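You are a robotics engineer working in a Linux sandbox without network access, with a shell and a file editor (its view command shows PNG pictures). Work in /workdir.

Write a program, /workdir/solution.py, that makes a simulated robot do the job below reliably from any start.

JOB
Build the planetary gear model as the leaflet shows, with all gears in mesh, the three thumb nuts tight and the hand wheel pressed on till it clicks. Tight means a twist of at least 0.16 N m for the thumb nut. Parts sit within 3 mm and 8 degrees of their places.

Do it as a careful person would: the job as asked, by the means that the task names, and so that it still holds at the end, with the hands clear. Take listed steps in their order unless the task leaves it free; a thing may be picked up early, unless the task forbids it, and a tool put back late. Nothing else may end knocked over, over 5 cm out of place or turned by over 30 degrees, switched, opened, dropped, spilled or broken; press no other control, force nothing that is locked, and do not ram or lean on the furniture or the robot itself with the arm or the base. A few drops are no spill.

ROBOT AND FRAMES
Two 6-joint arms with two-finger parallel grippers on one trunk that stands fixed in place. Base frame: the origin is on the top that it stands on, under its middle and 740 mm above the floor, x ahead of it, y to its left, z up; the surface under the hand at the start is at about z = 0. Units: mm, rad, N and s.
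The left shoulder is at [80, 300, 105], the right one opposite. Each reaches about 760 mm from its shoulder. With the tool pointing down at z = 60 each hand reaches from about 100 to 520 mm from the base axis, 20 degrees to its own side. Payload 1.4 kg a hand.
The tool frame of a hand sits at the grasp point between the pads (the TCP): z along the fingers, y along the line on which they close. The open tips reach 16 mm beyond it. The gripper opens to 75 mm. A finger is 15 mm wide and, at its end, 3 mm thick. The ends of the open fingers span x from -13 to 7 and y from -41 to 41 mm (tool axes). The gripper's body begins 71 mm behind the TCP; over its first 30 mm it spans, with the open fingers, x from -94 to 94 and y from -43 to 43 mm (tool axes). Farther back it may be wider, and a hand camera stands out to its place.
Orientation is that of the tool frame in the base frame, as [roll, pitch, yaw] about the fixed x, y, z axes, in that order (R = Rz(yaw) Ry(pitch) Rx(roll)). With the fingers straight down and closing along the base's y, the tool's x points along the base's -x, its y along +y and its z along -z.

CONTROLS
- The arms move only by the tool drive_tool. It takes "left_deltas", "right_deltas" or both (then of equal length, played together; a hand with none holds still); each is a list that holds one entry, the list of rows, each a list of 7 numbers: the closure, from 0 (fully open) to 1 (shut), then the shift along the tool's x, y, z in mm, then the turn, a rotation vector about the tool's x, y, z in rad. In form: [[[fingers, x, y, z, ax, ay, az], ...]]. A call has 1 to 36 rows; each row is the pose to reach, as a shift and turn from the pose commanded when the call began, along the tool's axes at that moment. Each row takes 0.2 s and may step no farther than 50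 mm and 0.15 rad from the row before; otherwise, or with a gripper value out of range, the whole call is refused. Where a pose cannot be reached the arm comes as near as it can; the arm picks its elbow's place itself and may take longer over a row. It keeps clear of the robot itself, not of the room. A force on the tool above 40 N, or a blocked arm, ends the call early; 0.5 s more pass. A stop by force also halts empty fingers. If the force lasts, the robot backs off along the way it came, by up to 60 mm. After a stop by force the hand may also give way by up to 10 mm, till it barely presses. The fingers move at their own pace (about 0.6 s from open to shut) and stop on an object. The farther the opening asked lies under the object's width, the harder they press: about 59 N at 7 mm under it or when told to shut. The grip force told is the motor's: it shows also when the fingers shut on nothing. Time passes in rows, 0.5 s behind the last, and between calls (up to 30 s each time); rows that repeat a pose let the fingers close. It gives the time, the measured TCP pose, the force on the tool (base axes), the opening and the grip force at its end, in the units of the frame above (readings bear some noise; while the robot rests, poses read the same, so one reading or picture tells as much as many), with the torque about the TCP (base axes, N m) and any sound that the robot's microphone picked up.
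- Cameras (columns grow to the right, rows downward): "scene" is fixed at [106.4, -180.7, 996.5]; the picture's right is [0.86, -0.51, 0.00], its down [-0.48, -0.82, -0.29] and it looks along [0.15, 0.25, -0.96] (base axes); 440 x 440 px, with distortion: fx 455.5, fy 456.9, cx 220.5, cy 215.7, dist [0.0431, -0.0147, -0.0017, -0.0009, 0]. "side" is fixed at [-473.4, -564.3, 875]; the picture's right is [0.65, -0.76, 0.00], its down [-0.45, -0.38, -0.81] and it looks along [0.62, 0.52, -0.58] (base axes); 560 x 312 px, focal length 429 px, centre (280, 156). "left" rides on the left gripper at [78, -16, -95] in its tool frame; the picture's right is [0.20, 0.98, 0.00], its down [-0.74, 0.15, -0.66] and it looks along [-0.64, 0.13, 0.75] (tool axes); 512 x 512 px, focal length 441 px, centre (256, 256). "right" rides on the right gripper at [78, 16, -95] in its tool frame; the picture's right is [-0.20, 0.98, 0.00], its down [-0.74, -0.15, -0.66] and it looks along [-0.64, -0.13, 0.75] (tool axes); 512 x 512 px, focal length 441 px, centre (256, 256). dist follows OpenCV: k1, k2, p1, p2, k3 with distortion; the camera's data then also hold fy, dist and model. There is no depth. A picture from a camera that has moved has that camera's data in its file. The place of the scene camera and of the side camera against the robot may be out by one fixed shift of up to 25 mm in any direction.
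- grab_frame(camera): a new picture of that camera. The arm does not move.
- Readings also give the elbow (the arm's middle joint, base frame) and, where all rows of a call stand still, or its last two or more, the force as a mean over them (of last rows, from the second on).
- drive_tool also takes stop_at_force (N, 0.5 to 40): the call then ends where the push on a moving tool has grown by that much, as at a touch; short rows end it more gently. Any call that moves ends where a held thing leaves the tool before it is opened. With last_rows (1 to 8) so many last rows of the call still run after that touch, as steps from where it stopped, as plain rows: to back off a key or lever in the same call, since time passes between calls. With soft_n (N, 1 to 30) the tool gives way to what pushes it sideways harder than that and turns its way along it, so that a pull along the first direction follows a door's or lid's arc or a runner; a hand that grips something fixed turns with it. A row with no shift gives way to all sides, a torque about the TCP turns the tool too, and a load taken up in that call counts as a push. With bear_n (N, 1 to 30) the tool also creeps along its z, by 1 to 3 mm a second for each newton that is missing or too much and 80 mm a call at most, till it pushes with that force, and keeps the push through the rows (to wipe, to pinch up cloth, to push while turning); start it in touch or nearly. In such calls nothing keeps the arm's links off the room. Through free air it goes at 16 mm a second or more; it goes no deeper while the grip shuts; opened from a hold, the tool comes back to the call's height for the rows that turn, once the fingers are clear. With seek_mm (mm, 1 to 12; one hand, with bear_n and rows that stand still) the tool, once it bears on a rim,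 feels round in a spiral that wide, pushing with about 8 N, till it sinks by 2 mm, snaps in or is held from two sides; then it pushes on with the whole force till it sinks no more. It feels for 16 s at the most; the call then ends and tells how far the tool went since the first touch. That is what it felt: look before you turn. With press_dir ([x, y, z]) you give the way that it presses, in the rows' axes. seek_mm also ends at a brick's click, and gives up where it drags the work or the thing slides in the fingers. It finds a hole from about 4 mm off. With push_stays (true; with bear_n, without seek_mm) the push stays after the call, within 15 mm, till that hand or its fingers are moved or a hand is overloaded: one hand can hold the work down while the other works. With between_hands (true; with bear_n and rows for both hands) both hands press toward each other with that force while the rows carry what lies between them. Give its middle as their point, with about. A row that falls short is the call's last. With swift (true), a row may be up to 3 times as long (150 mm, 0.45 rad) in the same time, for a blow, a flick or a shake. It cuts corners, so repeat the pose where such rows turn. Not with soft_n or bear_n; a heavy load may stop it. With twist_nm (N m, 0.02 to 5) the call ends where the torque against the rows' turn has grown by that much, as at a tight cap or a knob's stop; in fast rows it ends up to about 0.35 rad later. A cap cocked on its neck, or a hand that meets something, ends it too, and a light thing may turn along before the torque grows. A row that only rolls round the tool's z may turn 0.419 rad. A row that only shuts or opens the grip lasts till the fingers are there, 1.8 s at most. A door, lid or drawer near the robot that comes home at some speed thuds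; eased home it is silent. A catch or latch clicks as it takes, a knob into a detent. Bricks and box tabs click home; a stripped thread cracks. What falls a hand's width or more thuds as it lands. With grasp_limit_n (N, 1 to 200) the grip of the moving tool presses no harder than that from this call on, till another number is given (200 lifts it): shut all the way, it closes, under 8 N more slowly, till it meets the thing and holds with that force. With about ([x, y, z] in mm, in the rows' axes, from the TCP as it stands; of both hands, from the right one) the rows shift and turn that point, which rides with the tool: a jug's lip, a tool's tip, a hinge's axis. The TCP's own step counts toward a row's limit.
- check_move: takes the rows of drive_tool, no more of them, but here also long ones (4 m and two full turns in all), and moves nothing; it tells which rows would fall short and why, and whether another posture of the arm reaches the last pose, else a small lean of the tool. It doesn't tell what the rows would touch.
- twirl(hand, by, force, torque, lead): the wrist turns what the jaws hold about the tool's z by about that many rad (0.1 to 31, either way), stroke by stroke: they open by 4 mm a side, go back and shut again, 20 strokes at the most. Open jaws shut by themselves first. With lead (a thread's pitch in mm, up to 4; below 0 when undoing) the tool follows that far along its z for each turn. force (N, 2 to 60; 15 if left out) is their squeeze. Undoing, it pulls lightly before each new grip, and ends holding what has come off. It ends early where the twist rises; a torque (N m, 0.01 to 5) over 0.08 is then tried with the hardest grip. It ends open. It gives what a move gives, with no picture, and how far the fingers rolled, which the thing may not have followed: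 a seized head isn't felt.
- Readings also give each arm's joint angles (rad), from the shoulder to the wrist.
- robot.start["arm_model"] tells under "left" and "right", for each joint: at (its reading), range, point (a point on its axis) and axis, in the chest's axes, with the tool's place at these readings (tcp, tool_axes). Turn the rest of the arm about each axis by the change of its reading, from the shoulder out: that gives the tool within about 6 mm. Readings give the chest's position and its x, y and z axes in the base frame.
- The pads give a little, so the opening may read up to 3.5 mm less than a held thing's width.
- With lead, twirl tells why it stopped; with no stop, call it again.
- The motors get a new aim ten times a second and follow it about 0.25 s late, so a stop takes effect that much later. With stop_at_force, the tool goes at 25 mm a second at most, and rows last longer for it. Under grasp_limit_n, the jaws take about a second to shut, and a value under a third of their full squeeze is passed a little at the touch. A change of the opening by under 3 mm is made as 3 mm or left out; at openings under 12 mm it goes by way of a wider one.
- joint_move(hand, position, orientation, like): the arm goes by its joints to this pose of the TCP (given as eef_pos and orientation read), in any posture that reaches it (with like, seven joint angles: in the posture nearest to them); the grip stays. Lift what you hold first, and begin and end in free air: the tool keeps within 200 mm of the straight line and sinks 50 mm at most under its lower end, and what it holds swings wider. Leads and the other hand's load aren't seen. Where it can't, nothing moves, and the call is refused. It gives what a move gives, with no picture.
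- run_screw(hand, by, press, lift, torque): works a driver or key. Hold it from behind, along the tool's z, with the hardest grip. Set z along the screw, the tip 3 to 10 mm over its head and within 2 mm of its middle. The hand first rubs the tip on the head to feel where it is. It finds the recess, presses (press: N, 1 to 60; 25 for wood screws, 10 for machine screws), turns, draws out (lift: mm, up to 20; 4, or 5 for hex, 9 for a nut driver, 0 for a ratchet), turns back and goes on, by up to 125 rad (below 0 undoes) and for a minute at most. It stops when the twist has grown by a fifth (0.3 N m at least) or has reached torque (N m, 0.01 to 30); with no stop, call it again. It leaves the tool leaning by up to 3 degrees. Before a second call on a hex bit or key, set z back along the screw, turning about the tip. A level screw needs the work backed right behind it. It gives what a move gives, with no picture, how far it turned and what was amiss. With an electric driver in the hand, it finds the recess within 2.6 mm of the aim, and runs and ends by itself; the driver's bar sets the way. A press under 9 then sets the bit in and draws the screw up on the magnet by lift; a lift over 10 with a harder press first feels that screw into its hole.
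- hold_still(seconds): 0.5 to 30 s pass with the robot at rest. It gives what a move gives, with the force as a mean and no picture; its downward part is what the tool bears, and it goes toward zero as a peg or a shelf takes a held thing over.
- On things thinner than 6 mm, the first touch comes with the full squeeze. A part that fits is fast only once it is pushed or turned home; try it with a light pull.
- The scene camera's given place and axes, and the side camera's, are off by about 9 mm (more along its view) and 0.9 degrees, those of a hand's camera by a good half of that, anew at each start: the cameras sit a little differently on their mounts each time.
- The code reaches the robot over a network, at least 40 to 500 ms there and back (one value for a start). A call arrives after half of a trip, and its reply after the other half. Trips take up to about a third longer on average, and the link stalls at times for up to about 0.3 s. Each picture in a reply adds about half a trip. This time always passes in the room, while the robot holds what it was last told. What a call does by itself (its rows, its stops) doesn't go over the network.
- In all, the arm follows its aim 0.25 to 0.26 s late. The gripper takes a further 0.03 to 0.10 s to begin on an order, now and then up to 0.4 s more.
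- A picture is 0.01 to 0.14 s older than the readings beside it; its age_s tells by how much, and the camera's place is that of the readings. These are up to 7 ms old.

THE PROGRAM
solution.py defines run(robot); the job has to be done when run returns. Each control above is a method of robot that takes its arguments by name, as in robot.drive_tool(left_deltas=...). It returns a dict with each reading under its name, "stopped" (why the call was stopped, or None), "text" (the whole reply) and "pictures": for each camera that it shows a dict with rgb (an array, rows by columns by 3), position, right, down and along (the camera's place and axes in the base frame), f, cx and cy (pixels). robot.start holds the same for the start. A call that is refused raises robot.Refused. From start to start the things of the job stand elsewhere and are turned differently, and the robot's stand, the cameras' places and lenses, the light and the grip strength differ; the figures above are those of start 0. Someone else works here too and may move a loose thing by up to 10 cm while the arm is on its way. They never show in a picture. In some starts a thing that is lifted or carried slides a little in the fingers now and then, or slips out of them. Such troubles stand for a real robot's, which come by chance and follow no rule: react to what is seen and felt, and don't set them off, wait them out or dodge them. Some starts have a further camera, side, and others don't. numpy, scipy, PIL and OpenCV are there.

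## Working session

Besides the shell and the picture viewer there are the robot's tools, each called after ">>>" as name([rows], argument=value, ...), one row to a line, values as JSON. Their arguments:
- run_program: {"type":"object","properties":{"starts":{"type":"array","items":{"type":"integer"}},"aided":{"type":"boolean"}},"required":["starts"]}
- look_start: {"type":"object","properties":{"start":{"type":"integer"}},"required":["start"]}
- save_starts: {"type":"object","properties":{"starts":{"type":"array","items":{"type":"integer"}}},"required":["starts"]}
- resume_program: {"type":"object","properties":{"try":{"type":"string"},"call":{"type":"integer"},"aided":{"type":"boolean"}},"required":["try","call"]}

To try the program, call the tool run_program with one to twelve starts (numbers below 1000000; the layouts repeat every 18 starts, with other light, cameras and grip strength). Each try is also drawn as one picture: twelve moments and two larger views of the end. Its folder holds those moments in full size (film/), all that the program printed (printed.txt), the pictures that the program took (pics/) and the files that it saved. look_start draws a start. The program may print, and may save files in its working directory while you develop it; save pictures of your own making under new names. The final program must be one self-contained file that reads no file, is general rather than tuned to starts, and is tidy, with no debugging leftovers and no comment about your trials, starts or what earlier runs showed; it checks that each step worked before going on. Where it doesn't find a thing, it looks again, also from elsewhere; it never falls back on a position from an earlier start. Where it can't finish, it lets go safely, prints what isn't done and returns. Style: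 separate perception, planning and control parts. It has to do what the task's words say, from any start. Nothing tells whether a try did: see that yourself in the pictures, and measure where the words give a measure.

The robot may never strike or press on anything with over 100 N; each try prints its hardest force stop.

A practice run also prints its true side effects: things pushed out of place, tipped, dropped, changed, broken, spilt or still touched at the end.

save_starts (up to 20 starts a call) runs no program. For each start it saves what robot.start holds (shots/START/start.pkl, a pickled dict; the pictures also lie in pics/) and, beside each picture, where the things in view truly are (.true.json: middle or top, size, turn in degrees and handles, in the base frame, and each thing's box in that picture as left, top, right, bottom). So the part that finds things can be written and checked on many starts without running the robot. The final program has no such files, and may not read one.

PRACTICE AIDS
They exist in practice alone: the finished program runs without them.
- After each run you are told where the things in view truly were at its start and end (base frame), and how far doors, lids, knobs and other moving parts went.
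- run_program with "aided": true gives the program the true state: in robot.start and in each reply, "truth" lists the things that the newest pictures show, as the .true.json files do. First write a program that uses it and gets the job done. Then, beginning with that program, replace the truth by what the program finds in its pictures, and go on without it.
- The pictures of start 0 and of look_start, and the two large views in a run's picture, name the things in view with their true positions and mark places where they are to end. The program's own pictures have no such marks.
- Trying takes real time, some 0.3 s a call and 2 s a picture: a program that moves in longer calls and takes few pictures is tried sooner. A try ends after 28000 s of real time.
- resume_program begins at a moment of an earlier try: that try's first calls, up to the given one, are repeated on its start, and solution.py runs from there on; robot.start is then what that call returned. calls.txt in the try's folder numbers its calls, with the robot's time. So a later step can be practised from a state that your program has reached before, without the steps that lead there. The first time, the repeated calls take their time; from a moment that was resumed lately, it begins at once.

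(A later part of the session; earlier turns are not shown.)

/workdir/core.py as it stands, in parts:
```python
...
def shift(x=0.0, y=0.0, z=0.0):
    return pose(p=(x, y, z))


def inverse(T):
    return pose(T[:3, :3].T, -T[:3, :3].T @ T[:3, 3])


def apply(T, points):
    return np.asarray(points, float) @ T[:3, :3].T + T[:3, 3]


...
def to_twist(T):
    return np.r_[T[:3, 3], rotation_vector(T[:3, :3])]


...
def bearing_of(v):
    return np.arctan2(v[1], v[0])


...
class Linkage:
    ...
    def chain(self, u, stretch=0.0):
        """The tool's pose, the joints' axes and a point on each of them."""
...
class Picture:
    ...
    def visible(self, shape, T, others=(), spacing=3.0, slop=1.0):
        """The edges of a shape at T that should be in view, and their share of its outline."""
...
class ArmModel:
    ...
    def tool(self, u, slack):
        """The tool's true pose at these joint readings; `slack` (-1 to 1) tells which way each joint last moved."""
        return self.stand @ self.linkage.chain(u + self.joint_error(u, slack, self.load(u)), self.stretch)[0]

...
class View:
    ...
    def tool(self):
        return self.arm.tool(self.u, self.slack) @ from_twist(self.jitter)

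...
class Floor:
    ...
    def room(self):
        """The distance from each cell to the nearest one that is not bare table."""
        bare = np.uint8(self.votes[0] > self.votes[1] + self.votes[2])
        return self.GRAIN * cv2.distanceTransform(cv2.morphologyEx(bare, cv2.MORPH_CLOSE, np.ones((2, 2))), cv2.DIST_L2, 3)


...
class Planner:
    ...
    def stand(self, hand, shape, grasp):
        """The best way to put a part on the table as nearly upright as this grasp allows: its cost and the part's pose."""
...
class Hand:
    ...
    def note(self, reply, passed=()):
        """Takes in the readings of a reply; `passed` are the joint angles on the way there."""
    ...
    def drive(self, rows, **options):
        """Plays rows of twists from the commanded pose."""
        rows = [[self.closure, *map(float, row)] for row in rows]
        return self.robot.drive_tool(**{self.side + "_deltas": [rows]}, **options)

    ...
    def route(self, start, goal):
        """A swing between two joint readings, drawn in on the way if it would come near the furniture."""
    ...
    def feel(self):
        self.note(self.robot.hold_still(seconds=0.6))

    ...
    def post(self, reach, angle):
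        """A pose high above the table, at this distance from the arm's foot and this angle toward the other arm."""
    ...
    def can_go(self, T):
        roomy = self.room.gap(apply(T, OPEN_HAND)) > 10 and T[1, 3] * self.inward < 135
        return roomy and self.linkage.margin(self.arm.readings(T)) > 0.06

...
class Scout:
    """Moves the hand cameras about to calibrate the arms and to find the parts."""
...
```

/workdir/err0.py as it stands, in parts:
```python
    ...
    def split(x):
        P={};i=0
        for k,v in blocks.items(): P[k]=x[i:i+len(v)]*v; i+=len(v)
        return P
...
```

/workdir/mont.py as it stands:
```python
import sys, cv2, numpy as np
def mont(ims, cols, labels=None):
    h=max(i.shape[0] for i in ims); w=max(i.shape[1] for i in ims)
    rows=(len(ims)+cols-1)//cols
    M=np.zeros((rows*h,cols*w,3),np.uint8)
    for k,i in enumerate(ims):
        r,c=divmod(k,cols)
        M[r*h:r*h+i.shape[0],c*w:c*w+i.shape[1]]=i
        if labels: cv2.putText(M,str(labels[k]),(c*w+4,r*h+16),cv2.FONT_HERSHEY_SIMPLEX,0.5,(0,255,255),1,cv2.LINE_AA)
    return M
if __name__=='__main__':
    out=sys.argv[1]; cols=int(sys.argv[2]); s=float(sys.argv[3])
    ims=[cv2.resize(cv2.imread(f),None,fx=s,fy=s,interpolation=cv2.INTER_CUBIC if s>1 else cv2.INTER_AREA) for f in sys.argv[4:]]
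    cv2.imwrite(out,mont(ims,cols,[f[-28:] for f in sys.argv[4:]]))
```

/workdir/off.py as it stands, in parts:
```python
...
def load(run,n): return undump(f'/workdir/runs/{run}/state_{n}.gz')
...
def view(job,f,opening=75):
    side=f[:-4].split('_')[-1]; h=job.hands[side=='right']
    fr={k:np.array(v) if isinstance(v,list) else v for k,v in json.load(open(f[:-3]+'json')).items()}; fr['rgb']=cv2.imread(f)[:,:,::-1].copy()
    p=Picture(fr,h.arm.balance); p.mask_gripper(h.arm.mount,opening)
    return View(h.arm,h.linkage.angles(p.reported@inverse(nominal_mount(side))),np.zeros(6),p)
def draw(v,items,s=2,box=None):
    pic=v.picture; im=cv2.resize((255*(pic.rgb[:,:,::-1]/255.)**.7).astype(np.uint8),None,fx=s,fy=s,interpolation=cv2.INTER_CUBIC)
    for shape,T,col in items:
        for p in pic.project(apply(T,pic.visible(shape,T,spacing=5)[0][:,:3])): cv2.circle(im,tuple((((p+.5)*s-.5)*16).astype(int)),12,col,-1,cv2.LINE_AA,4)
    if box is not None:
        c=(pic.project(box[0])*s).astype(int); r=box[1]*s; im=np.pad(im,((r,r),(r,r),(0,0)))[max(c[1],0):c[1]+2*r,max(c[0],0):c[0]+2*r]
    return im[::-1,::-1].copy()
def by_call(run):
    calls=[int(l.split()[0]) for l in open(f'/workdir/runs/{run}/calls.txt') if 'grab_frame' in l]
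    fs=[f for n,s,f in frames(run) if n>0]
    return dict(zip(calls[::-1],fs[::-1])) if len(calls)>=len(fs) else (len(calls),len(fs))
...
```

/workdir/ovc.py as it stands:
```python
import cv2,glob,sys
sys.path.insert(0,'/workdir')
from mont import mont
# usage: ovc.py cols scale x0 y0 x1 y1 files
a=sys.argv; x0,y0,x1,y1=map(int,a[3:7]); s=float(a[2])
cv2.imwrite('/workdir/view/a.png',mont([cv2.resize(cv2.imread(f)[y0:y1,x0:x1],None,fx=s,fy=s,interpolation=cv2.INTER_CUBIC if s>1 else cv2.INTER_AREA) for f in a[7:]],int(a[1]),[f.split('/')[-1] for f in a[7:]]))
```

>>> run_program(starts=[64,65,66,67,68,69,71])

```text
start 64: the program ran to its end; ended at 494 s after 320 calls; force stops 0; side effects: none; picture: runs/036_start64/film.png
truly, at the start (base frame, mm): slate gear base middle [313.0, 142.0, 38.0], turned -83.0 degrees; gear spacer middle [280.0, -5.0, 10.0], turned -90.0 degrees; gear spacer middle [280.0, -65.0, 10.0], turned -90.0 degrees; gear spacer middle [280.0, -125.0, 10.0], turned -90.0 degrees; gear spacer middle [280.0, -287.0, 4.0], turned -14.0 degrees; planet bearing middle [338.0, -5.0, 18.0], turned -90.0 degrees; planet gear middle [292.0, 493.0, 12.0], turned -90.0 degrees; pillar sleeve middle [509.0, -226.0, 9.0], turned 129.0 degrees; planet bearing middle [338.0, -65.0, 18.0], turned -90.0 degrees; planet gear middle [292.0, 421.0, 12.0], turned -90.0 degrees; pillar sleeve middle [396.0, -65.0, 15.0], turned -90.0 degrees; planet bearing middle [338.0, -125.0, 18.0], turned -90.0 degrees; planet gear middle [377.0, 329.0, 12.0], turned -102.0 degrees; pillar sleeve middle [396.0, -125.0, 15.0], turned -90.0 degrees; sun gear middle [224.0, 407.0, 26.0], turned -46.0 degrees; ring gear middle [420.0, 443.0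, 16.0], turned -90.0 degrees
truly, at the end (base frame, mm): slate gear base middle [313.0, 142.0, 38.0], turned -83.0 degrees; gear spacer middle [280.0, -5.0, 10.0], turned -90.0 degrees; gear spacer middle [280.0, -65.0, 10.0], turned -90.0 degrees; gear spacer middle [280.0, -125.0, 10.0], turned -90.0 degrees; gear spacer middle [280.0, -287.0, 4.0], turned -14.0 degrees; planet bearing middle [338.0, -5.0, 18.0], turned -90.0 degrees; planet gear middle [292.0, 493.0, 12.0], turned -90.0 degrees; pillar sleeve middle [509.0, -226.0, 9.0], turned 129.0 degrees; planet bearing middle [338.0, -65.0, 18.0], turned -90.0 degrees; planet gear middle [292.0, 421.0, 12.0], turned -90.0 degrees; pillar sleeve middle [396.0, -65.0, 15.0], turned -90.0 degrees; planet bearing middle [338.0, -125.0, 18.0], turned -90.0 degrees; planet gear middle [377.0, 329.0, 12.0], turned -102.0 degrees; pillar sleeve middle [349.0, 147.0, 34.0], turned 106.0 degrees; sun gear middle [224.0, 407.0, 26.0], turned -46.0 degrees; ring gear middle [420.0, 443.0, 16.0], turned -90.0 degrees
left: 0 [] troubles 0 t=493 cpu=82 real=610 mem=239

start 65: the program ran to its end; ended at 218 s after 141 calls; force stops 0; side effects: none; picture: runs/036_start65/film.png
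truly, at the start (base frame, mm): slate gear base middle [314.0, 50.0, 38.0], turned -92.0 degrees; gear spacer middle [280.0, -105.0, 10.0], turned -90.0 degrees; gear spacer middle [280.0, -165.0, 10.0], turned -90.0 degrees; gear spacer middle [280.0, -225.0, 10.0], turned -90.0 degrees; gear spacer middle [209.0, -375.0, 4.0], turned -174.0 degrees; planet bearing middle [338.0, -105.0, 18.0], turned -90.0 degrees; planet gear middle [307.0, 394.0, 12.0], turned -90.0 degrees; pillar sleeve middle [396.0, -105.0, 15.0], turned -90.0 degrees; planet bearing middle [338.0, -165.0, 18.0], turned -90.0 degrees; planet gear middle [306.0, 322.0, 12.0], turned -90.0 degrees; pillar sleeve middle [396.0, -165.0, 15.0], turned -90.0 degrees; planet bearing middle [338.0, -225.0, 18.0], turned -90.0 degrees; planet gear middle [306.0, 250.0, 12.0], turned -90.0 degrees; pillar sleeve middle [396.0, -225.0, 15.0], turned -90.0 degrees; sun gear middle [196.0, 288.0, 23.0], turned -54.0 degrees; ring gear middle [434.0, 344.0, 16.0], turned -90.0 degrees
truly, at the end (base frame, mm): slate gear base middle [314.0, 50.0, 38.0], turned -92.0 degrees; gear spacer middle [280.0, -105.0, 10.0], turned -90.0 degrees; gear spacer middle [280.0, -165.0, 10.0], turned -90.0 degrees; gear spacer middle [280.0, -225.0, 10.0], turned -90.0 degrees; gear spacer middle [209.0, -375.0, 4.0], turned -174.0 degrees; planet bearing middle [338.0, -105.0, 18.0], turned -90.0 degrees; planet gear middle [307.0, 394.0, 12.0], turned -90.0 degrees; pillar sleeve middle [396.0, -105.0, 15.0], turned -90.0 degrees; planet bearing middle [338.0, -165.0, 18.0], turned -90.0 degrees; planet gear middle [306.0, 322.0, 12.0], turned -90.0 degrees; pillar sleeve middle [396.0, -165.0, 15.0], turned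 -90.0 degrees; planet bearing middle [338.0, -225.0, 18.0], turned -90.0 degrees; planet gear middle [306.0, 250.0, 12.0], turned -90.0 degrees; pillar sleeve middle [396.0, -225.0, 15.0], turned -90.0 degrees; sun gear middle [196.0, 288.0, 23.0], turned -54.0 degrees; ring gear middle [434.0, 344.0, 16.0], turned -90.0 degrees
left: 1 ['sleeve on post 1'] troubles 0 t=218 cpu=64 real=300 mem=289

start 66: the program ran to its end; ended at 533 s after 393 calls; force stops 0; side effects: none; picture: runs/036_start66/film.png
truly, at the start (base frame, mm): slate gear base middle [286.0, 198.0, 38.0], turned -97.0 degrees; gear spacer middle [428.0, -185.0, 8.0], turned 100.0 degrees; gear spacer middle [230.0, -15.0, 10.0], turned -90.0 degrees; gear spacer middle [230.0, -75.0, 10.0], turned -90.0 degrees; gear spacer middle [48.0, -154.0, 4.0], turned 31.0 degrees; planet bearing middle [288.0, 45.0, 18.0], turned -90.0 degrees; planet gear middle [262.0, 572.0, 12.0], turned 4.0 degrees; pillar sleeve middle [252.0, -187.0, 9.0], turned -85.0 degrees; planet bearing middle [288.0, -15.0, 18.0], turned -90.0 degrees; planet gear middle [242.0, 471.0, 12.0], turned -90.0 degrees; pillar sleeve middle [346.0, -15.0, 15.0], turned -90.0 degrees; planet bearing middle [288.0, -75.0, 18.0], turned -90.0 degrees; planet gear middle [242.0, 399.0, 12.0], turned -90.0 degrees; pillar sleeve middle [346.0, -75.0, 15.0], turned -90.0 degrees; sun gear middle [159.0, 388.0, 23.0], turned -138.0 degrees; ring gear middle [427.0, 499.0, 16.0], turned -86.0 degrees
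truly, at the end (base frame, mm): slate gear base middle [286.0, 198.0, 38.0], turned -97.0 degrees; gear spacer middle [429.0, -184.0, 8.0], turned 97.0 degrees; gear spacer middle [232.0, -14.0, 10.0], turned -90.0 degrees; gear spacer middle [232.0, -74.0, 10.0], turned -90.0 degrees; gear spacer middle [48.0, -154.0, 4.0], turned 31.0 degrees; planet bearing middle [290.0, 46.0, 18.0], turned -90.0 degrees; planet gear middle [262.0, 572.0, 12.0], turned 4.0 degrees; pillar sleeve middle [252.0, -187.0, 9.0], turned -85.0 degrees; planet bearing middle [290.0, -14.0, 18.0], turned -90.0 degrees; planet gear middle [242.0, 471.0, 12.0], turned -90.0 degrees; pillar sleeve middle [348.0, -14.0, 15.0], turned -90.0 degrees; planet bearing middle [290.0, -74.0, 18.0], turned -90.0 degrees; planet gear middle [242.0, 399.0, 12.0], turned -90.0 degrees; pillar sleeve middle [348.0, -74.0, 15.0], turned -90.0 degrees; sun gear middle [159.0, 388.0, 23.0], turned -138.0 degrees; ring gear middle [427.0, 499.0, 16.0], turned -86.0 degrees
left: 0 [] troubles 0 t=533 cpu=220 real=764 mem=413

start 67: the program ran to its end; ended at 1094 s after 809 calls; force stops 0; side effects: none; picture: runs/036_start67/film.png
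truly, at the start (base frame, mm): slate gear base middle [317.0, 53.0, 38.0], turned -91.0 degrees; gear spacer middle [280.0, -105.0, 10.0], turned -90.0 degrees; gear spacer middle [280.0, -165.0, 10.0], turned -90.0 degrees; gear spacer middle [280.0, -225.0, 10.0], turned -90.0 degrees; gear spacer middle [189.0, -355.0, 4.0], turned -5.0 degrees; planet bearing middle [338.0, -105.0, 18.0], turned -90.0 degrees; planet gear middle [292.0, 393.0, 12.0], turned -90.0 degrees; pillar sleeve middle [396.0, -105.0, 15.0], turned -90.0 degrees; planet bearing middle [338.0, -165.0, 18.0], turned -90.0 degrees; planet gear middle [292.0, 321.0, 12.0], turned -90.0 degrees; pillar sleeve middle [396.0, -165.0, 15.0], turned -90.0 degrees; planet bearing middle [338.0, -225.0, 18.0], turned -90.0 degrees; planet gear middle [292.0, 249.0, 12.0], turned -90.0 degrees; pillar sleeve middle [396.0, -225.0, 15.0], turned -90.0 degrees; sun gear middle [292.0, 177.0, 29.0], turned -90.0 degrees; ring gear middle [497.0, 365.0, 16.0], turned -141.0 degrees
truly, at the end (base frame, mm): slate gear base middle [317.0, 53.0, 38.0], turned -91.0 degrees; gear spacer middle [280.0, -105.0, 10.0], turned -90.0 degrees; gear spacer middle [318.0, 53.0, 29.0], turned -61.0 degrees; gear spacer middle [280.0, -225.0, 10.0], turned -90.0 degrees; gear spacer middle [189.0, -355.0, 4.0], turned -5.0 degrees; planet bearing middle [338.0, -105.0, 18.0], turned -90.0 degrees; planet gear middle [292.0, 393.0, 12.0], turned -90.0 degrees; pillar sleeve middle [396.0, -105.0, 15.0], turned -90.0 degrees; planet bearing middle [338.0, -165.0, 18.0], turned -90.0 degrees; planet gear middle [292.0, 321.0, 12.0], turned -90.0 degrees; pillar sleeve middle [396.0, -165.0, 15.0], turned -90.0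 degrees; planet bearing middle [338.0, -225.0, 18.0], turned -90.0 degrees; planet gear middle [292.0, 249.0, 12.0], turned -90.0 degrees; pillar sleeve middle [396.0, -225.0, 15.0], turned -90.0 degrees; sun gear middle [165.0, 174.0, 14.0], turned 114.0 degrees; ring gear middle [497.0, 365.0, 16.0], turned -141.0 degrees
left: 1 ['sun gear'] troubles 5 t=1094 cpu=185 real=1245 mem=247

start 68: the program ran to its end; ended at 140 s after 101 calls; force stops 1, the hardest at 46 N; side effects: none; picture: runs/036_start68/film.png
truly, at the start (base frame, mm): slate gear base middle [312.0, -53.0, 38.0], turned -91.0 degrees; gear spacer middle [277.0, -212.0, 10.0], turned -87.0 degrees; gear spacer middle [280.0, -272.0, 10.0], turned -87.0 degrees; gear spacer middle [284.0, -332.0, 10.0], turned -87.0 degrees; gear spacer middle [287.0, -392.0, 10.0], turned -87.0 degrees; planet bearing middle [335.0, -209.0, 18.0], turned -87.0 degrees; planet gear middle [296.0, 324.0, 11.0], turned -118.0 degrees; pillar sleeve middle [393.0, -206.0, 15.0], turned -87.0 degrees; planet bearing middle [338.0, -269.0, 18.0], turned -87.0 degrees; planet gear middle [292.0, 221.0, 12.0], turned -90.0 degrees; pillar sleeve middle [396.0, -265.0, 15.0], turned -87.0 degrees; planet bearing middle [342.0, -329.0, 18.0], turned -87.0 degrees; planet gear middle [347.0, 130.0, 12.0], turned -153.0 degrees; pillar sleeve middle [400.0, -325.0, 15.0], turned -87.0 degrees; sun gear middle [127.0, 160.0, 23.0], turned -74.0 degrees; ring gear middle [420.0, 243.0, 16.0], turned -90.0 degrees
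truly, at the end (base frame, mm): slate gear base middle [312.0, -53.0, 38.0], turned -91.0 degrees; gear spacer middle [277.0, -212.0, 10.0], turned -87.0 degrees; gear spacer middle [280.0, -272.0, 10.0], turned -87.0 degrees; gear spacer middle [284.0, -332.0, 10.0], turned -87.0 degrees; gear spacer middle [287.0, -392.0, 10.0], turned -87.0 degrees; planet bearing middle [335.0, -209.0, 18.0], turned -87.0 degrees; planet gear middle [296.0, 324.0, 11.0], turned -118.0 degrees; pillar sleeve middle [393.0, -206.0, 15.0], turned -87.0 degrees; planet bearing middle [338.0, -269.0, 18.0], turned -87.0 degrees; planet gear middle [292.0, 221.0, 12.0], turned -90.0 degrees; pillar sleeve middle [396.0, -265.0, 15.0], turned -87.0 degrees; planet bearing middle [342.0, -329.0, 18.0], turned -87.0 degrees; pillar sleeve middle [400.0, -325.0, 15.0], turned -87.0 degrees; sun gear middle [127.0, 160.0, 23.0], turned -74.0 degrees; ring gear middle [420.0, 243.0, 16.0], turned -90.0 degrees; gear bridge middle [425.0, 107.0, 23.0], turned -90.0 degrees
left: 20 ['spacer on the centre pin'] troubles 0 t=140 cpu=6 real=140 mem=326

start 69: the program ran to its end; ended at 1329 s after 792 calls; force stops 0; side effects: none; picture: runs/036_start69/film.png
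truly, at the start (base frame, mm): slate gear base middle [267.0, 207.0, 38.0], turned -91.0 degrees; gear spacer middle [225.0, 69.0, 10.0], turned -91.0 degrees; gear spacer middle [223.0, 9.0, 10.0], turned -91.0 degrees; gear spacer middle [222.0, -51.0, 10.0], turned -91.0 degrees; gear spacer middle [108.0, -130.0, 4.0], turned -174.0 degrees; planet bearing middle [283.0, 68.0, 18.0], turned -91.0 degrees; planet gear middle [242.0, 543.0, 12.0], turned -90.0 degrees; pillar sleeve middle [341.0, 66.0, 15.0], turned -91.0 degrees; planet bearing middle [281.0, 8.0, 18.0], turned -91.0 degrees; planet gear middle [242.0, 471.0, 12.0], turned -90.0 degrees; pillar sleeve middle [339.0, 6.0, 15.0], turned -91.0 degrees; planet bearing middle [280.0, -52.0, 18.0], turned -91.0 degrees; planet gear middle [242.0, 399.0, 12.0], turned -90.0 degrees; pillar sleeve middle [338.0, -54.0, 15.0], turned -91.0 degrees; sun gear middle [59.0, 427.0, 23.0], turned 105.0 degrees; ring gear middle [370.0, 493.0, 16.0], turned -90.0 degrees
truly, at the end (base frame, mm): slate gear base middle [267.0, 207.0, 38.0], turned -91.0 degrees; gear spacer middle [303.0, 207.0, 29.0], turned -47.0 degrees; gear spacer middle [249.0, 239.0, 29.0], turned -32.0 degrees; gear spacer middle [248.0, 176.0, 29.0], turned -25.0 degrees; gear spacer middle [108.0, -130.0, 4.0], turned -174.0 degrees; planet bearing middle [303.0, 207.0, 36.0], turned -107.0 degrees; planet gear middle [242.0, 543.0, 12.0], turned -90.0 degrees; pillar sleeve middle [303.0, 207.0, 49.0], turned -17.0 degrees; planet bearing middle [249.0, 239.0, 36.0], turned -17.0 degrees; planet gear middle [242.0, 471.0, 12.0], turned -90.0 degrees; pillar sleeve middle [250.0, 239.0, 49.0], turned 0.0 degrees; planet bearing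 middle [248.0, 176.0, 36.0], turned 13.0 degrees; planet gear middle [242.0, 399.0, 12.0], turned -90.0 degrees; pillar sleeve middle [248.0, 176.0, 49.0], turned -62.0 degrees; sun gear middle [59.0, 427.0, 23.0], turned 105.0 degrees; ring gear middle [370.0, 493.0, 16.0], turned -90.0 degrees
left: 0 [] troubles 0 t=1329 cpu=149 real=3449 mem=309

start 71: the program ran to its end; ended at 2889 s after 1628 calls; force stops 0; side effects: none; picture: runs/036_start71/film.png
truly, at the start (base frame, mm): slate gear base middle [320.0, -53.0, 38.0], turned -96.0 degrees; gear spacer middle [301.0, -440.0, 4.0], turned 67.0 degrees; gear spacer middle [280.0, -265.0, 10.0], turned -90.0 degrees; gear spacer middle [280.0, -325.0, 10.0], turned -90.0 degrees; gear spacer middle [192.0, -424.0, 4.0], turned -60.0 degrees; planet bearing middle [338.0, -205.0, 18.0], turned -90.0 degrees; planet gear middle [292.0, 293.0, 12.0], turned -90.0 degrees; pillar sleeve middle [396.0, -205.0, 15.0], turned -90.0 degrees; planet bearing middle [338.0, -265.0, 18.0], turned -90.0 degrees; planet gear middle [292.0, 221.0, 12.0], turned -90.0 degrees; pillar sleeve middle [396.0, -265.0, 15.0], turned -90.0 degrees; planet bearing middle [338.0, -325.0, 18.0], turned -90.0 degrees; planet gear middle [363.0, 142.0, 12.0], turned -95.0 degrees; pillar sleeve middle [396.0, -325.0, 15.0], turned -90.0 degrees; sun gear middle [63.0, 91.0, 23.0], turned 7.0 degrees; ring gear middle [420.0, 243.0, 16.0], turned -90.0 degrees
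truly, at the end (base frame, mm): slate gear base middle [320.0, -53.0, 38.0], turned -96.0 degrees; gear spacer middle [298.0, -82.0, 29.0], turned -148.0 degrees; gear spacer middle [356.0, -57.0, 29.0], turned -97.0 degrees; gear spacer middle [305.0, -20.0, 29.0], turned -67.0 degrees; gear spacer middle [192.0, -424.0, 4.0], turned -60.0 degrees; planet bearing middle [298.0, -82.0, 36.0], turned -52.0 degrees; planet gear middle [292.0, 293.0, 12.0], turned -90.0 degrees; pillar sleeve middle [298.0, -82.0, 49.0], turned -82.0 degrees; planet bearing middle [305.0, -20.0, 36.0], turned -52.0 degrees; planet gear middle [292.0, 221.0, 12.0], turned -90.0 degrees; planet bearing middle [355.0, -57.0, 36.0], turned -7.0 degrees; planet gear middle [363.0, 142.0, 12.0], turned -95.0 degrees; pillar sleeve middle [305.0, -20.0, 49.0], turned -142.0 degrees; sun gear middle [63.0, 91.0, 23.0], turned 7.0 degrees; ring gear middle [420.0, 243.0, 16.0], turned -90.0 degrees; gear bridge middle [329.0, -54.0, 61.0], turned -97.0 degrees
left: 0 [] troubles 4 t=2888 cpu=352 real=5351 mem=324
```

```bash
cd /workdir; F='  move\|\] look\|  grip\|  press\| held\|mounted'; echo 68; grep -v "$F" runs/036_start68/log.txt | cut -c1-260 | head -30; echo 65; grep -v "$F" runs/036_start65/log.txt | cut -c1-200 | tail -22;  echo 64; grep -v "$F" runs/036_start64/log.txt | cut -c1-200 | sed -n '/topple/,$p' | head -30
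```

```text
68
[36] !! drive_tool stopped in row 6 (left hand): the arm was blocked; the commanded pose is now the measured one []
[36] TEXT drive_tool ['stops so far: 1', 'stopped in row 6 (left hand): the arm was blocked; the commanded pose is now the measured one'] ['stopped', 'text', 'time', "left joints allow a turn about the tool's z of", 'stops so far', 'stopped in row 6 (left hand
[36] TROUBLE ('the left hand was stopped on its way: stopped in row 6 (left hand): the arm was blocked; the commanded pose is now the measured one',) <- survey survey visit travel
looking round: the left hand was stopped on its way: stopped in row 6 (left hand): the arm was blocked; the commanded pose is now the measured one
[67] !! drive_tool stopped in row 5 (left hand): the force on the tool passed its limit at 46 N (the readings are from after the stop); the commanded pose is now the measured one []
[67] TROUBLE ('the left hand was stopped on its way: stopped in row 5 (left hand): the force on the tool passed its limit at 46 N (the readings are from after the stop); the commanded pose is now the measured one',) <- survey survey visit travel
looking round: the left hand was stopped on its way: stopped in row 5 (left hand): the force on the tool passed its limit at 46 N (the readings are from after the stop); the commanded pose is now the measured one
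[98] !! drive_tool stopped in row 6 (left hand): the arm was blocked; the commanded pose is now the measured one []
[98] TROUBLE ('the left hand was stopped on its way: stopped in row 6 (left hand): the arm was blocked; the commanded pose is now the measured one',) <- survey survey visit travel
looking round: the left hand was stopped on its way: stopped in row 6 (left hand): the arm was blocked; the commanded pose is now the measured one
[98] TROUBLE ('the table cannot be surveyed',) <- survey
[98] STOPPED Trouble('the table cannot be surveyed')
Traceback (most recent call last):
  File "/workdir/exp.py", line 31, in run
    if not job.scene.base: job.survey()
                           ~~~~~~~~~~^^
  File "/workdir/core.py", line 2481, in survey
    raise Trouble("the table cannot be surveyed")
core.Trouble: the table cannot be surveyed
[101] END t=140 cpu=6 real=139 mem=326
65
  File "/workdir/exp.py", line 19, in topple
    _,g,h,t=min(o,key=lambda x:x[0]); job.fitter.take(Plan(h,g,t.pose,0),t)
                                      ~~~~~~~~~~~~~~~^^^^^^^^^^^^^^^^^^^^^^
  File "/workdir/dev.py", line 46, in g
    r=f(*a,**k)
  File "/workdir/core.py", line 2161, in take
    self.scout.call(hand)
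    ~~~~~~~~~~~~~~~^^^^^^
  File "/workdir/core.py", line 2004, in call
    other.park()
    ~~~~~~~~~~^^
  File "/workdir/core.py", line 1982, in park
    self.travel(self.post(170, -5), within=30)
    ~~~~~~~~~~~^^^^^^^^^^^^^^^^^^^^^^^^^^^^^^^
  File "/workdir/core.py", line 1925, in travel
    raise Trouble(f"the {self.side} hand was stopped on its way: {self.stopped or 'out of reach'}")
core.Trouble: the left hand was stopped on its way: out of reach
[139] !! drive_tool None ['left hand out of reach, approached as far as the arm can']
[140] !! drive_tool None ['left hand out of reach, approached as far as the arm can']
[141] !! drive_tool None ['left hand out of reach, approached as far as the arm can']
[141] TROUBLE ('the left hand was stopped on its way: out of reach',) <- stand_back park travel
[141] END t=218 cpu=64 real=300 mem=289
64
[158] topple 0.5894419842290515 2.356194490192345 0.0
[158] set_down [ 209.98 -189.98    6.05] 0
[166] search (array([ 211.43, -190.42,    6.24]),) ['sleeve']
[169] confirm sleeve(416,-56,-0.3 t1|0.20/1) sleeve(197,-179,11.1 t82|0.25/1) sleeve(296,-247,8.4 t85|0.28/1)
[185]   -> sleeve(406,-62,6.0 t0|0.79/4) sleeve(212,-189,7.0 t89|0.45/7)
[185] ===== sleeve on post 1  t=329 cpu=72 real=422 mem=238
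[187] take right sleeve(212,-189,7.0 t89|0.45/7) cost 12.0 RELAY [ 150.64 -180.39    1.78] tilt 0.68
[197] set_down [ 150.64 -180.39    1.78] 12.03603745057016
[206] search (array([ 149.24, -180.85,    1.52]),) ['sleeve']
[209] confirm sleeve(154,-184,-0.2 t0|0.30/1) sleeve(150,-188,4.5 t10|0.02/1) sleeve(417,-55,-0.3 t1|0.19/1) sleeve(256,-212,7.0 t96|0.13/1)
[229]   -> sleeve(154,-184,0.3 t0|1.58/8) sleeve(406,-62,6.1 t0|0.79/4)
[257] take right sleeve(154,-184,0.3 t0|1.58/8) cost 4.7 RELAY [198.   2.   0.] tilt 0.00
[267] set_down [198.   2.   0.] 4.7361534513871
[291] take left sleeve(198,2,0.0 t0|1.00/1) cost 1.4  tilt 0.00
[319]  ONPIN sleeve None 0.25 seen 0.79
[319] ===== sleeve on post 1 placed z 15.00 t=490 cpu=81 real=608 mem=239
[320] END t=493 cpu=81 real=610 mem=239
```

```bash
cd /workdir; F='  move\|\] look\|  grip\|  press\| held\|mounted'; echo 66; grep -v "$F" runs/036_start66/log.txt | cut -c1-200 | head -50; echo 67; grep -v "$F" runs/036_start67/log.txt | cut -c1-200 | sed -n '/topple/,$p' | head -50
```

```text
66
[86] TROUBLE ('the right camera does not find the base',) <- survey survey calibrate
looking round: the right camera does not find the base
[170] TROUBLE ('the right camera does not find the base',) <- survey survey calibrate
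looking round: the right camera does not find the base
[268] confirm bearing(278,42,13.6 t0|0.02/31) spacer(244,748,8.2 t31|0.08/6) sun gea(152,387,0.2 t0|0.26/6) planet (233,467,8.8 t0|0.42/6) spacer(416,-186,6.0 t32|1.37/15)
[295]   -> bearing(278,42,13.6 t0|0.31/33) sun gea(152,387,0.2 t0|0.51/9) planet (235,468,5.9 t0|1.17/9) spacer(416,-186,5.8 t32|1.92/18)
[295] search () []
[295] base (276.76 195.90 25.11 | -0.1 0.1 -7.1) bench [  1.85 415.22  91.89] 3.0 lacking [] bearing(278,42,13.6 t0|0.31/33) bearing(278,-18,14.0 t0|1.28/36) bearing(278,-78,14.2 t0|3.14/23) bridge(35
[295] take right thumb n(395,-79,5.8 t0|1.54/16) cost 0.0  tilt 0.60
[304] topple 2.3593259760512444 2.356194490192345 19.62302111322977
[304] set_down [ 234.67 -256.67   31.51] 0
[312] search (array([ 235.82, -256.72,   35.94]),) ['thumb nut']
[315] confirm thumb n(206,-238,-4.0 t1|0.05/1) thumb n(206,-238,-3.6 t1|0.05/1)
[327]   -> thumb n(205,-239,15.8 t179|0.91/7)
[327] ===== thumb nut on post 1  t=442 cpu=212 real=661 mem=413
[330] take right thumb n(205,-239,15.8 t179|0.91/7) cost 40.3 RELAY [ 255.   -241.72   14.51] tilt 0.68
[340] set_down [ 255.   -241.72   14.51] 40.337182288069556
[348] search (array([ 256.89, -240.92,   14.92]),) ['thumb nut']
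[350] confirm thumb n(271,-249,13.9 t90|0.03/1)
[356]   ->
[360] confirm thumb n(271,-249,14.4 t90|0.02/1) thumb n(394,-19,4.6 t1|0.12/1)
[370]   -> thumb n(395,-19,5.7 t0|0.53/4)
[370] take left thumb n(395,-19,5.7 t0|0.53/4) cost 2.2  tilt 0.20
[392]  ONPIN thumb nut z 47.17 (seat 39) 0.72 seen 1.00
[392] ===== thumb nut on post 1 placed z 47.17 t=530 cpu=219 real=762 mem=413
[393] END t=533 cpu=219 real=764 mem=413
67
[129] topple 0.48184573759140564 3.665191429188092 0.0
[129] set_down [186.71 192.8   16.86] 0
[137] search (array([188.35, 193.11,  17.79]),) ['sun gear']
[146] confirm sun gea(174,185,22.0 t113|0.12/1)
[152]   -> sun gea(173,185,23.3 t115|0.28/4)
[152] ===== spacer on the centre pin  t=212 cpu=65 real=296 mem=247
[152] take right spacer(267,-168,6.0 t0|2.11/8) cost 2.0  tilt 0.20
[173]  ONPIN spacer z 0.40 (seat 0) 0.74 seen 0.53
[173] ===== spacer on the centre pin placed z 0.40 t=242 cpu=67 real=333 mem=247
[173] ===== sun gear  t=242 cpu=67 real=333 mem=247
[177] take left sun gea(173,185,23.2 t115|0.28/4) cost 20.7 RELAY [178.54 108.54  11.6 ] tilt 0.60
[181] TROUBLE ('the sun gear is not where it was seen', array([172.81, 184.61,  23.24])) <- build advance bring take
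sun gear: the sun gear is not where it was seen
[181] ##### recover sun gear [172.81 184.61  23.24] t=249 cpu=67 real=340 mem=247
[185] search (array([172.81, 184.61,  23.24]), (0.0, 0.8, -0.8)) ['sun gear']
[188] confirm sun gea(174,184,20.8 t114|0.04/1)
[194]   -> sun gea(173,185,22.3 t115|0.07/5)
[200] ##### recovered bearing(326,-108,13.8 t0|1.93/13) bearing(325,-168,14.0 t0|1.02/7) bearing(325,-228,14.1 t0|1.50/9) bridge(406,205,20.0 t0|5.49/20) hand wh(406,-291,6.0 t0|1.10/4) planet (282,24
[200] ===== sun gear  t=274 cpu=73 real=370 mem=247
[205] take left sun gea(173,185,22.7 t115|0.28/7) cost 28.3 RELAY [162.44 118.75  16.8 ] tilt 0.10
[208] TROUBLE ('the sun gear is not where it was seen', array([173.09, 184.61,  22.65])) <- build advance bring take
sun gear: the sun gear is not where it was seen
[208] ##### recover sun gear [173.09 184.61  22.65] t=278 cpu=73 real=376 mem=247
[212] search (array([173.09, 184.61,  22.65]), (0.0, 0.8, -0.8)) ['sun gear']
[215] confirm sun gea(174,184,22.0 t116|0.03/1)
[221]   -> sun gea(173,184,22.1 t115|0.11/5)
[404] ##### recovered bearing(326,-108,13.8 t0|3.99/25) bearing(325,-168,14.0 t0|2.83/19) bearing(325,-228,14.1 t0|2.69/16) bridge(407,205,19.9 t0|9.21/34) hand wh(406,-290,6.0 t0|3.14/11) planet (283
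[404] ===== sun gear  t=529 cpu=111 real=659 mem=247
[404] TROUBLE ('no sun gear is to be seen',) <- build advance bring choose
sun gear: no sun gear is to be seen
[404] ##### recover sun gear None t=529 cpu=112 real=659 mem=247
[411]  ONPIN sun gear None 0.06 seen 0.95
[413]  ONPIN sun gear None 0.06 seen 1.00
[415]  ONPIN sun gear None 0.05 seen 1.00
[415] search (None, (0.0, 0.8, -0.8)) ['sun gear']
[431] confirm sun gea(180,191,30.6 t108|0.02/1)
[437]   ->
[493] confirm sun gea(180,192,33.7 t122|0.03/1) sun gea(170,186,29.0 t120|0.05/1)
[505]   -> sun gea(175,187,24.9 t115|0.24/7)
[601] ##### recovered bearing(325,-107,13.8 t0|6.31/37) bearing(324,-167,14.0 t0|4.67/32) bearing(323,-227,14.0 t0|3.88/23) bridge(410,204,19.9 t0|12.16/45) hand wh(403,-291,6.0 t0|5.19/18) planet (28
[601] ===== sun gear  t=834 cpu=146 real=968 mem=247
[605] take left sun gea(175,187,24.9 t115|0.00/10) cost 28.4 RELAY [146.56  98.    16.68] tilt 0.10
[610] TROUBLE ('the sun gear is not where it was seen', array([176.18, 186.36,  23.2 ])) <- build advance bring take
sun gear: the sun gear is not where it was seen
[610] ##### recover sun gear [176.18 186.36  23.2 ] t=839 cpu=147 real=974 mem=247
[614] search (array([176.18, 186.36,  23.2 ]), (0.0, 0.8, -0.8)) ['sun gear']
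[617] confirm sun gea(177,186,21.6 t115|0.04/1)
[623]   -> sun gea(176,187,22.6 t115|0.17/4)
[806] ##### recovered bearing(325,-107,13.8 t0|8.57/48) bearing(324,-167,14.0 t0|6.43/44) bearing(323,-227,14.0 t0|5.00/30) bridge(409,204,19.8 t0|15.89/59) hand wh(404,-290,5.9 t0|7.21/25) planet (28
[806] ===== sun gear  t=1088 cpu=185 real=1240 mem=247
```

```bash
cd /workdir; cat > o6.py <<'E'
from off import *
import sys
job=load('036_start68',101); h=job.hands[0]; print(job.scene.room.bench[:3,3],job.scene.room.doubt,job.scene.base.position, np.degrees(h.arm.offset),h.arm.stand[:3,3])
for r,a in Scout.SWEEP:
    T=h.post(r,a); print((r,a),h.can_go(T),T[:3,3],'gap %.0f'%h.room.gap(apply(T,OPEN_HAND)))
fr=by_call('036_start68')
for n in sorted(fr)[:18]:
    v=view(job,fr[n]); print(n,v.tool[:3,3],np.degrees(bearing_of(-v.tool[:3,0])).round())
E
python3 o6.py; cd runs/036_start68; ls film | tr '\n' ' '; cd ov;  python3 /workdir/ovc.py 4 0.42 0 0 1024 1024 $(ls *look.jpg | sed -n 7,14p)
```

```text
[331.96 358.1  117.82] 3.0 [324.99 -46.16  25.  ] [-0.29 -0.37 -1.73 -1.97  1.69 -1.54] [-1.94  2.05 -2.74]
(340, 50) True [278.45  39.54 112.  ] gap 185
(340, 25) True [368.04 156.31 112.  ] gap 89
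(340, 0) True [399.9 300.  125. ] gap 12
(320, -20) False [360.6  409.45 125.  ] gap -59
(220, -35) True [240.11 426.19 140.  ] gap 41
(220, 0) True [279.9 300.  140. ] gap 30
(220, 85) True [ 79.07  80.84 140.  ] gap 215
(120, 105) True [ 28.84 184.09 125.  ] gap 235
(120, 55) True [128.73 201.7  125.  ] gap 138
(120, 5) True [179.44 289.54 125.  ] gap 74
(120, -45) True [144.75 384.85 125.  ] gap 87
3 [286.87 267.96 139.47] -11.0
5 [165.96 214.72 139.69] -42.0
7 [193.65 295.64 139.76] -6.0
9 [248.21 217.13 140.7 ] -27.0
11 [250.24 218.31 140.27] -27.0
13 [182.44 133.81 137.85] -57.0
15 [284.89  19.35 109.15] -52.0
17 [245.35 -32.92 114.88] 4.0
19 [333.04  35.04 115.99] -109.0
21 [273.98  26.21 129.24] -81.0
23 [268.51  22.15 130.  ] -23.0
25 [262.85  30.61 169.44] -52.0
27 [228.64 314.37 118.2 ] 5.0
29 [235.26 291.06 115.16] 33.0
31 [279.12  38.68 126.55] -49.0
33 [367.88 157.61 110.88] -25.0
35 [401.22 300.73 127.11] 0.0
38 [272.38 264.68 137.04] -10.0
00_0s.png 01_11s.png 02_25s.png 03_36s.png 04_49s.png 05_63s.png 06_74s.png 07_86s.png 08_99s.png 09_114s.png 10_129s.png 11_140s.png 
```

View /workdir/runs/036_start68/film.png

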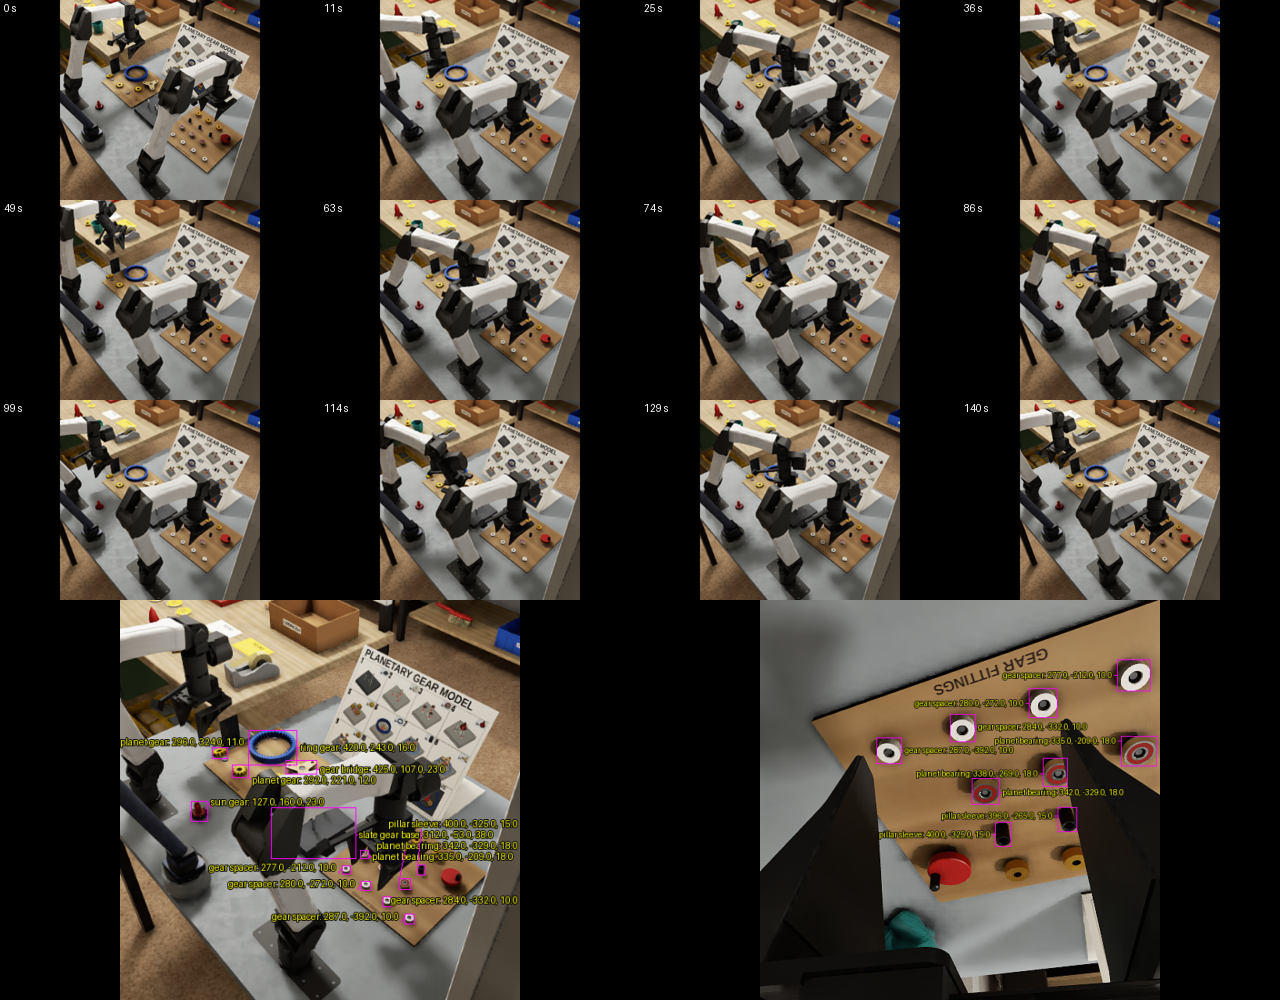

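```bash
cd /workdir; grep -v "  move" runs/036_start65/log.txt | cut -c1-330 | head -14; cat > o6.py <<'E'
from off import *
import sys
job=load('036_start65',141); h=job.hands[0]; print(np.degrees(h.arm.offset),h.tool[:3,3],h.u,h.linkage.low,h.linkage.high)
fr=by_call('036_start65')
for n in sorted(fr)[-8:]:
    v=view(job,fr[n]); print(n,fr[n][-9:],v.tool[:3,3],np.degrees(bearing_of(-v.tool[:3,0])).round(),v.u)
job=load('036_start66',327);fr=by_call('036_start66');ims=[]
for n in sorted(fr):
    if 50<n<74 or 250>n>220 and 0:
        v=view(job,fr[n]); b=inverse(v.camera)@job.scene.base.pose; print(n,v.tool[:3,3],norm(b[:3,3]),v.picture.visible(job.scene.model,b)[1]); ims.append(draw(v,[(job.scene.model,b,(0,255,0))],1))
print(np.degrees(job.hands[1].arm.offset))
from mont import mont
cv2.imwrite('view/a.png',cv2.resize(mont(ims[:8],4,['']*8),None,fx=.75,fy=.75))
E
python3 o6.py
```

```text
[96] confirm sun gea(193,286,-0.1 t0|0.36/2) spacer(502,201,13.2 t31|0.16/5) spacer(537,224,-5.3 t28|0.08/1) bridge(532,45,2.2 t29|1.04/6) thumb n(511,-326,2.3 t7|0.41/2) sleeve(-15,138,-1.4 t27|0.00/2)
[100] !! drive_tool None ['left hand out of reach, approached as far as the arm can']
[100] TEXT drive_tool ["left hand out of reach, approached as far as the arm can: row 7 (row 7: the arm would meet the robot's body; short by 4.0 mm and 0.105 rad)"] ['stopped', 'text', 'time', 'left hand out of reach, approached as far as the arm can', "left joints allow a turn about the tool's z of", 'pictures']
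[132] !! drive_tool None ['left hand out of reach, approached as far as the arm can']
[133]   -> sun gea(185,282,-0.0 t0|0.71/4) thumb n(510,-326,1.3 t7|1.16/5) spacer(505,203,26.8 t55|0.15/7) spacer(536,223,-5.5 t49|0.47/7) bridge(524,45,6.9 t55|0.60/4)
[133] search () []
[133] base (308.94 46.80 25.32 | -0.1 0.1 -0.2) bench [  6.48 414.78  91.68] 3.0 lacking [] bearing(336,-108,13.9 t0|1.31/6) bearing(338,-168,13.9 t0|0.85/5) bearing(339,-228,14.1 t0|0.68/5) bridge(421,207,19.9 t0|4.89/16) bridge(524,45,6.9 t55|0.60/4) hand wh(422,-288,6.1 t0|1.98/6) planet (294,319,6.0 t0|2.20/7) planet (296,24
[133] take right sleeve(397,-226,5.9 t0|1.07/5) cost 0.0  tilt 0.60
[134] !! drive_tool None ['left hand out of reach, approached as far as the arm can']
[135] !! drive_tool None ['left hand out of reach, approached as far as the arm can']
[136] !! drive_tool None ['left hand out of reach, approached as far as the arm can']
[136] TROUBLE ('the left hand was stopped on its way: out of reach',) <- take call park travel
[136] STOPPED Trouble('the left hand was stopped on its way: out of reach')
Traceback (most recent call last):
[ 2.09  0.77 -0.14  2.05 -2.31 -2.28] [ -3.54 161.66 114.17] [-2.07 -1.78  1.82  0.03  0.03 -0.03] [-3.02 -3.11 -0.21 -2.87 -1.54 -2.06] [2.58 0.49 2.81 0.21 1.54 2.06]
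117 _left.png [436.49 168.98 112.2 ] -68.0 [-0.43 -0.92  0.76  0.12  0.04 -0.75]
119 _left.png [420.69 101.08 113.51] -29.0 [-0.52 -0.85  0.63  0.12  0.03  0.02]
122 right.png [ 426.01 -367.06  114.82] 36.0 [-0.1  -1.02  0.93  0.14 -0.    0.72]
124 right.png [ 428.87 -277.86  114.44] -43.0 [-0.02 -1.02  0.93  0.14  0.   -0.74]
126 right.png [ 441.   -322.17  114.03] -4.0 [-0.06 -0.97  0.83  0.12 -0.   -0.03]
129 _left.png [-34.11 178.31 117.17] -76.0 [-2.09 -1.95  1.89 -0.01  0.03  0.77]
131 _left.png [ 21.28 152.97 114.46] -155.0 [-2.06 -1.95  1.91 -0.02  0.03 -0.64]
133 _left.png [ -3.58 162.06 114.13] -120.0 [-2.07 -1.78  1.82  0.03  0.03 -0.03]
52 [ 262.89 -267.71  140.4 ] 510.5666887156004 0.0
54 [ 149.14 -229.45  142.42] 529.3516499366322 0.0
56 [ 177.83 -292.48  140.14] 547.8049008315119 0.0
58 [ 230.85 -227.27  140.49] 493.5816207412239 0.0
60 [ 230.36 -225.77  140.41] 492.3982694377346 0.0
62 [ 170.75 -154.73  137.94] 464.7633528476442 0.17258883248730963
64 [ 263.88 -106.68  139.61] 397.4614293814689 0.0
66 [ 333.23 -210.8   139.49] 462.11012534145704 0.0
68 [ 112.11 -211.91  139.68] 535.9672052792043 0.13218390804597702
70 [ 250.71 -302.86  142.35] 537.028975731904 0.0
72 [226.66 -35.02 139.97] 354.065924494586 0.4318181818181818
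[-0.8   0.64 -1.9   5.24  2.22  0.1 ]
```

View /workdir/view/a.png

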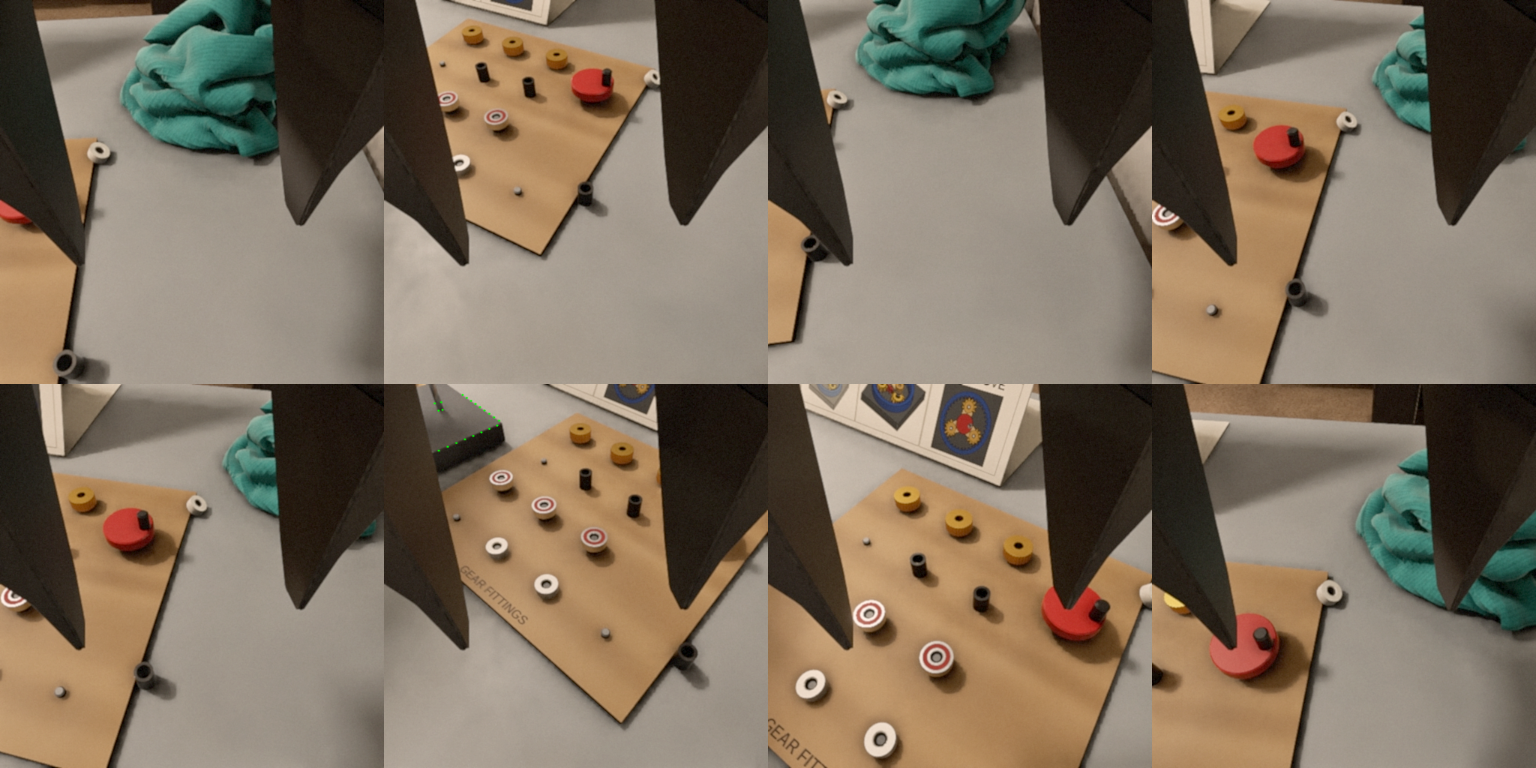

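```bash
cd /workdir; ls runs/036_start65/*.gz; echo /workdir/runs/036_start65/state_141.gz > resume.txt; cat > case.py <<'E'
h=job.hands[0]; R=job.hands[0].robot
def chk(name,T):
    row=to_twist(inverse(h.reading)@T); log(name,R.check_move(left_deltas=[[[0.,*map(float,row)]]])['text'][:330].replace('\n',' '))
h.feel(); log(h.reading[:3,3],h.u)
r=h.drive(np.zeros((1,6))); h.note(r); log('still',[l for l in r['text'].split('\n') if 'reach' in l],h.reading[:3,3])
for d in ((0,0,-10),(0,0,10),(10,0,0),(0,10,0),(30,0,0),(0,30,0),(30,30,0)): chk(d,shift(*d)@h.reading)
for a in (.1,.3,.6,1.2): chk(a,h.linkage.chain(h.u+np.array([a,0,0,0,0,0]))[0])
p=h.route(h.u,h.aim(h.post(170,-5))); log([T[:3,3].round() for T in p])
r=h.drive([to_twist(inverse(h.reading)@T) for T in p]); h.note(r); log([l for l in r['text'].split('\n') if 'reach' in l],h.reading[:3,3],h.u)
for ang in (60,80,90,100,110,120):
  o=[]
  for reach in (100,120,150,200,250):
    T=h.linkage.chain(h.aim(h.post(reach,ang)))[0]; row=to_twist(inverse(h.reading)@T); t=R.check_move(left_deltas=[[[0.,*map(float,row)]]])['text']; o.append((reach,'body' in t,'no clear' in t))
  log(ang,o)
job.steps[:]=[]; job.stand_back=lambda:0
E
```

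```text
runs/036_start65/state_141.gz
```

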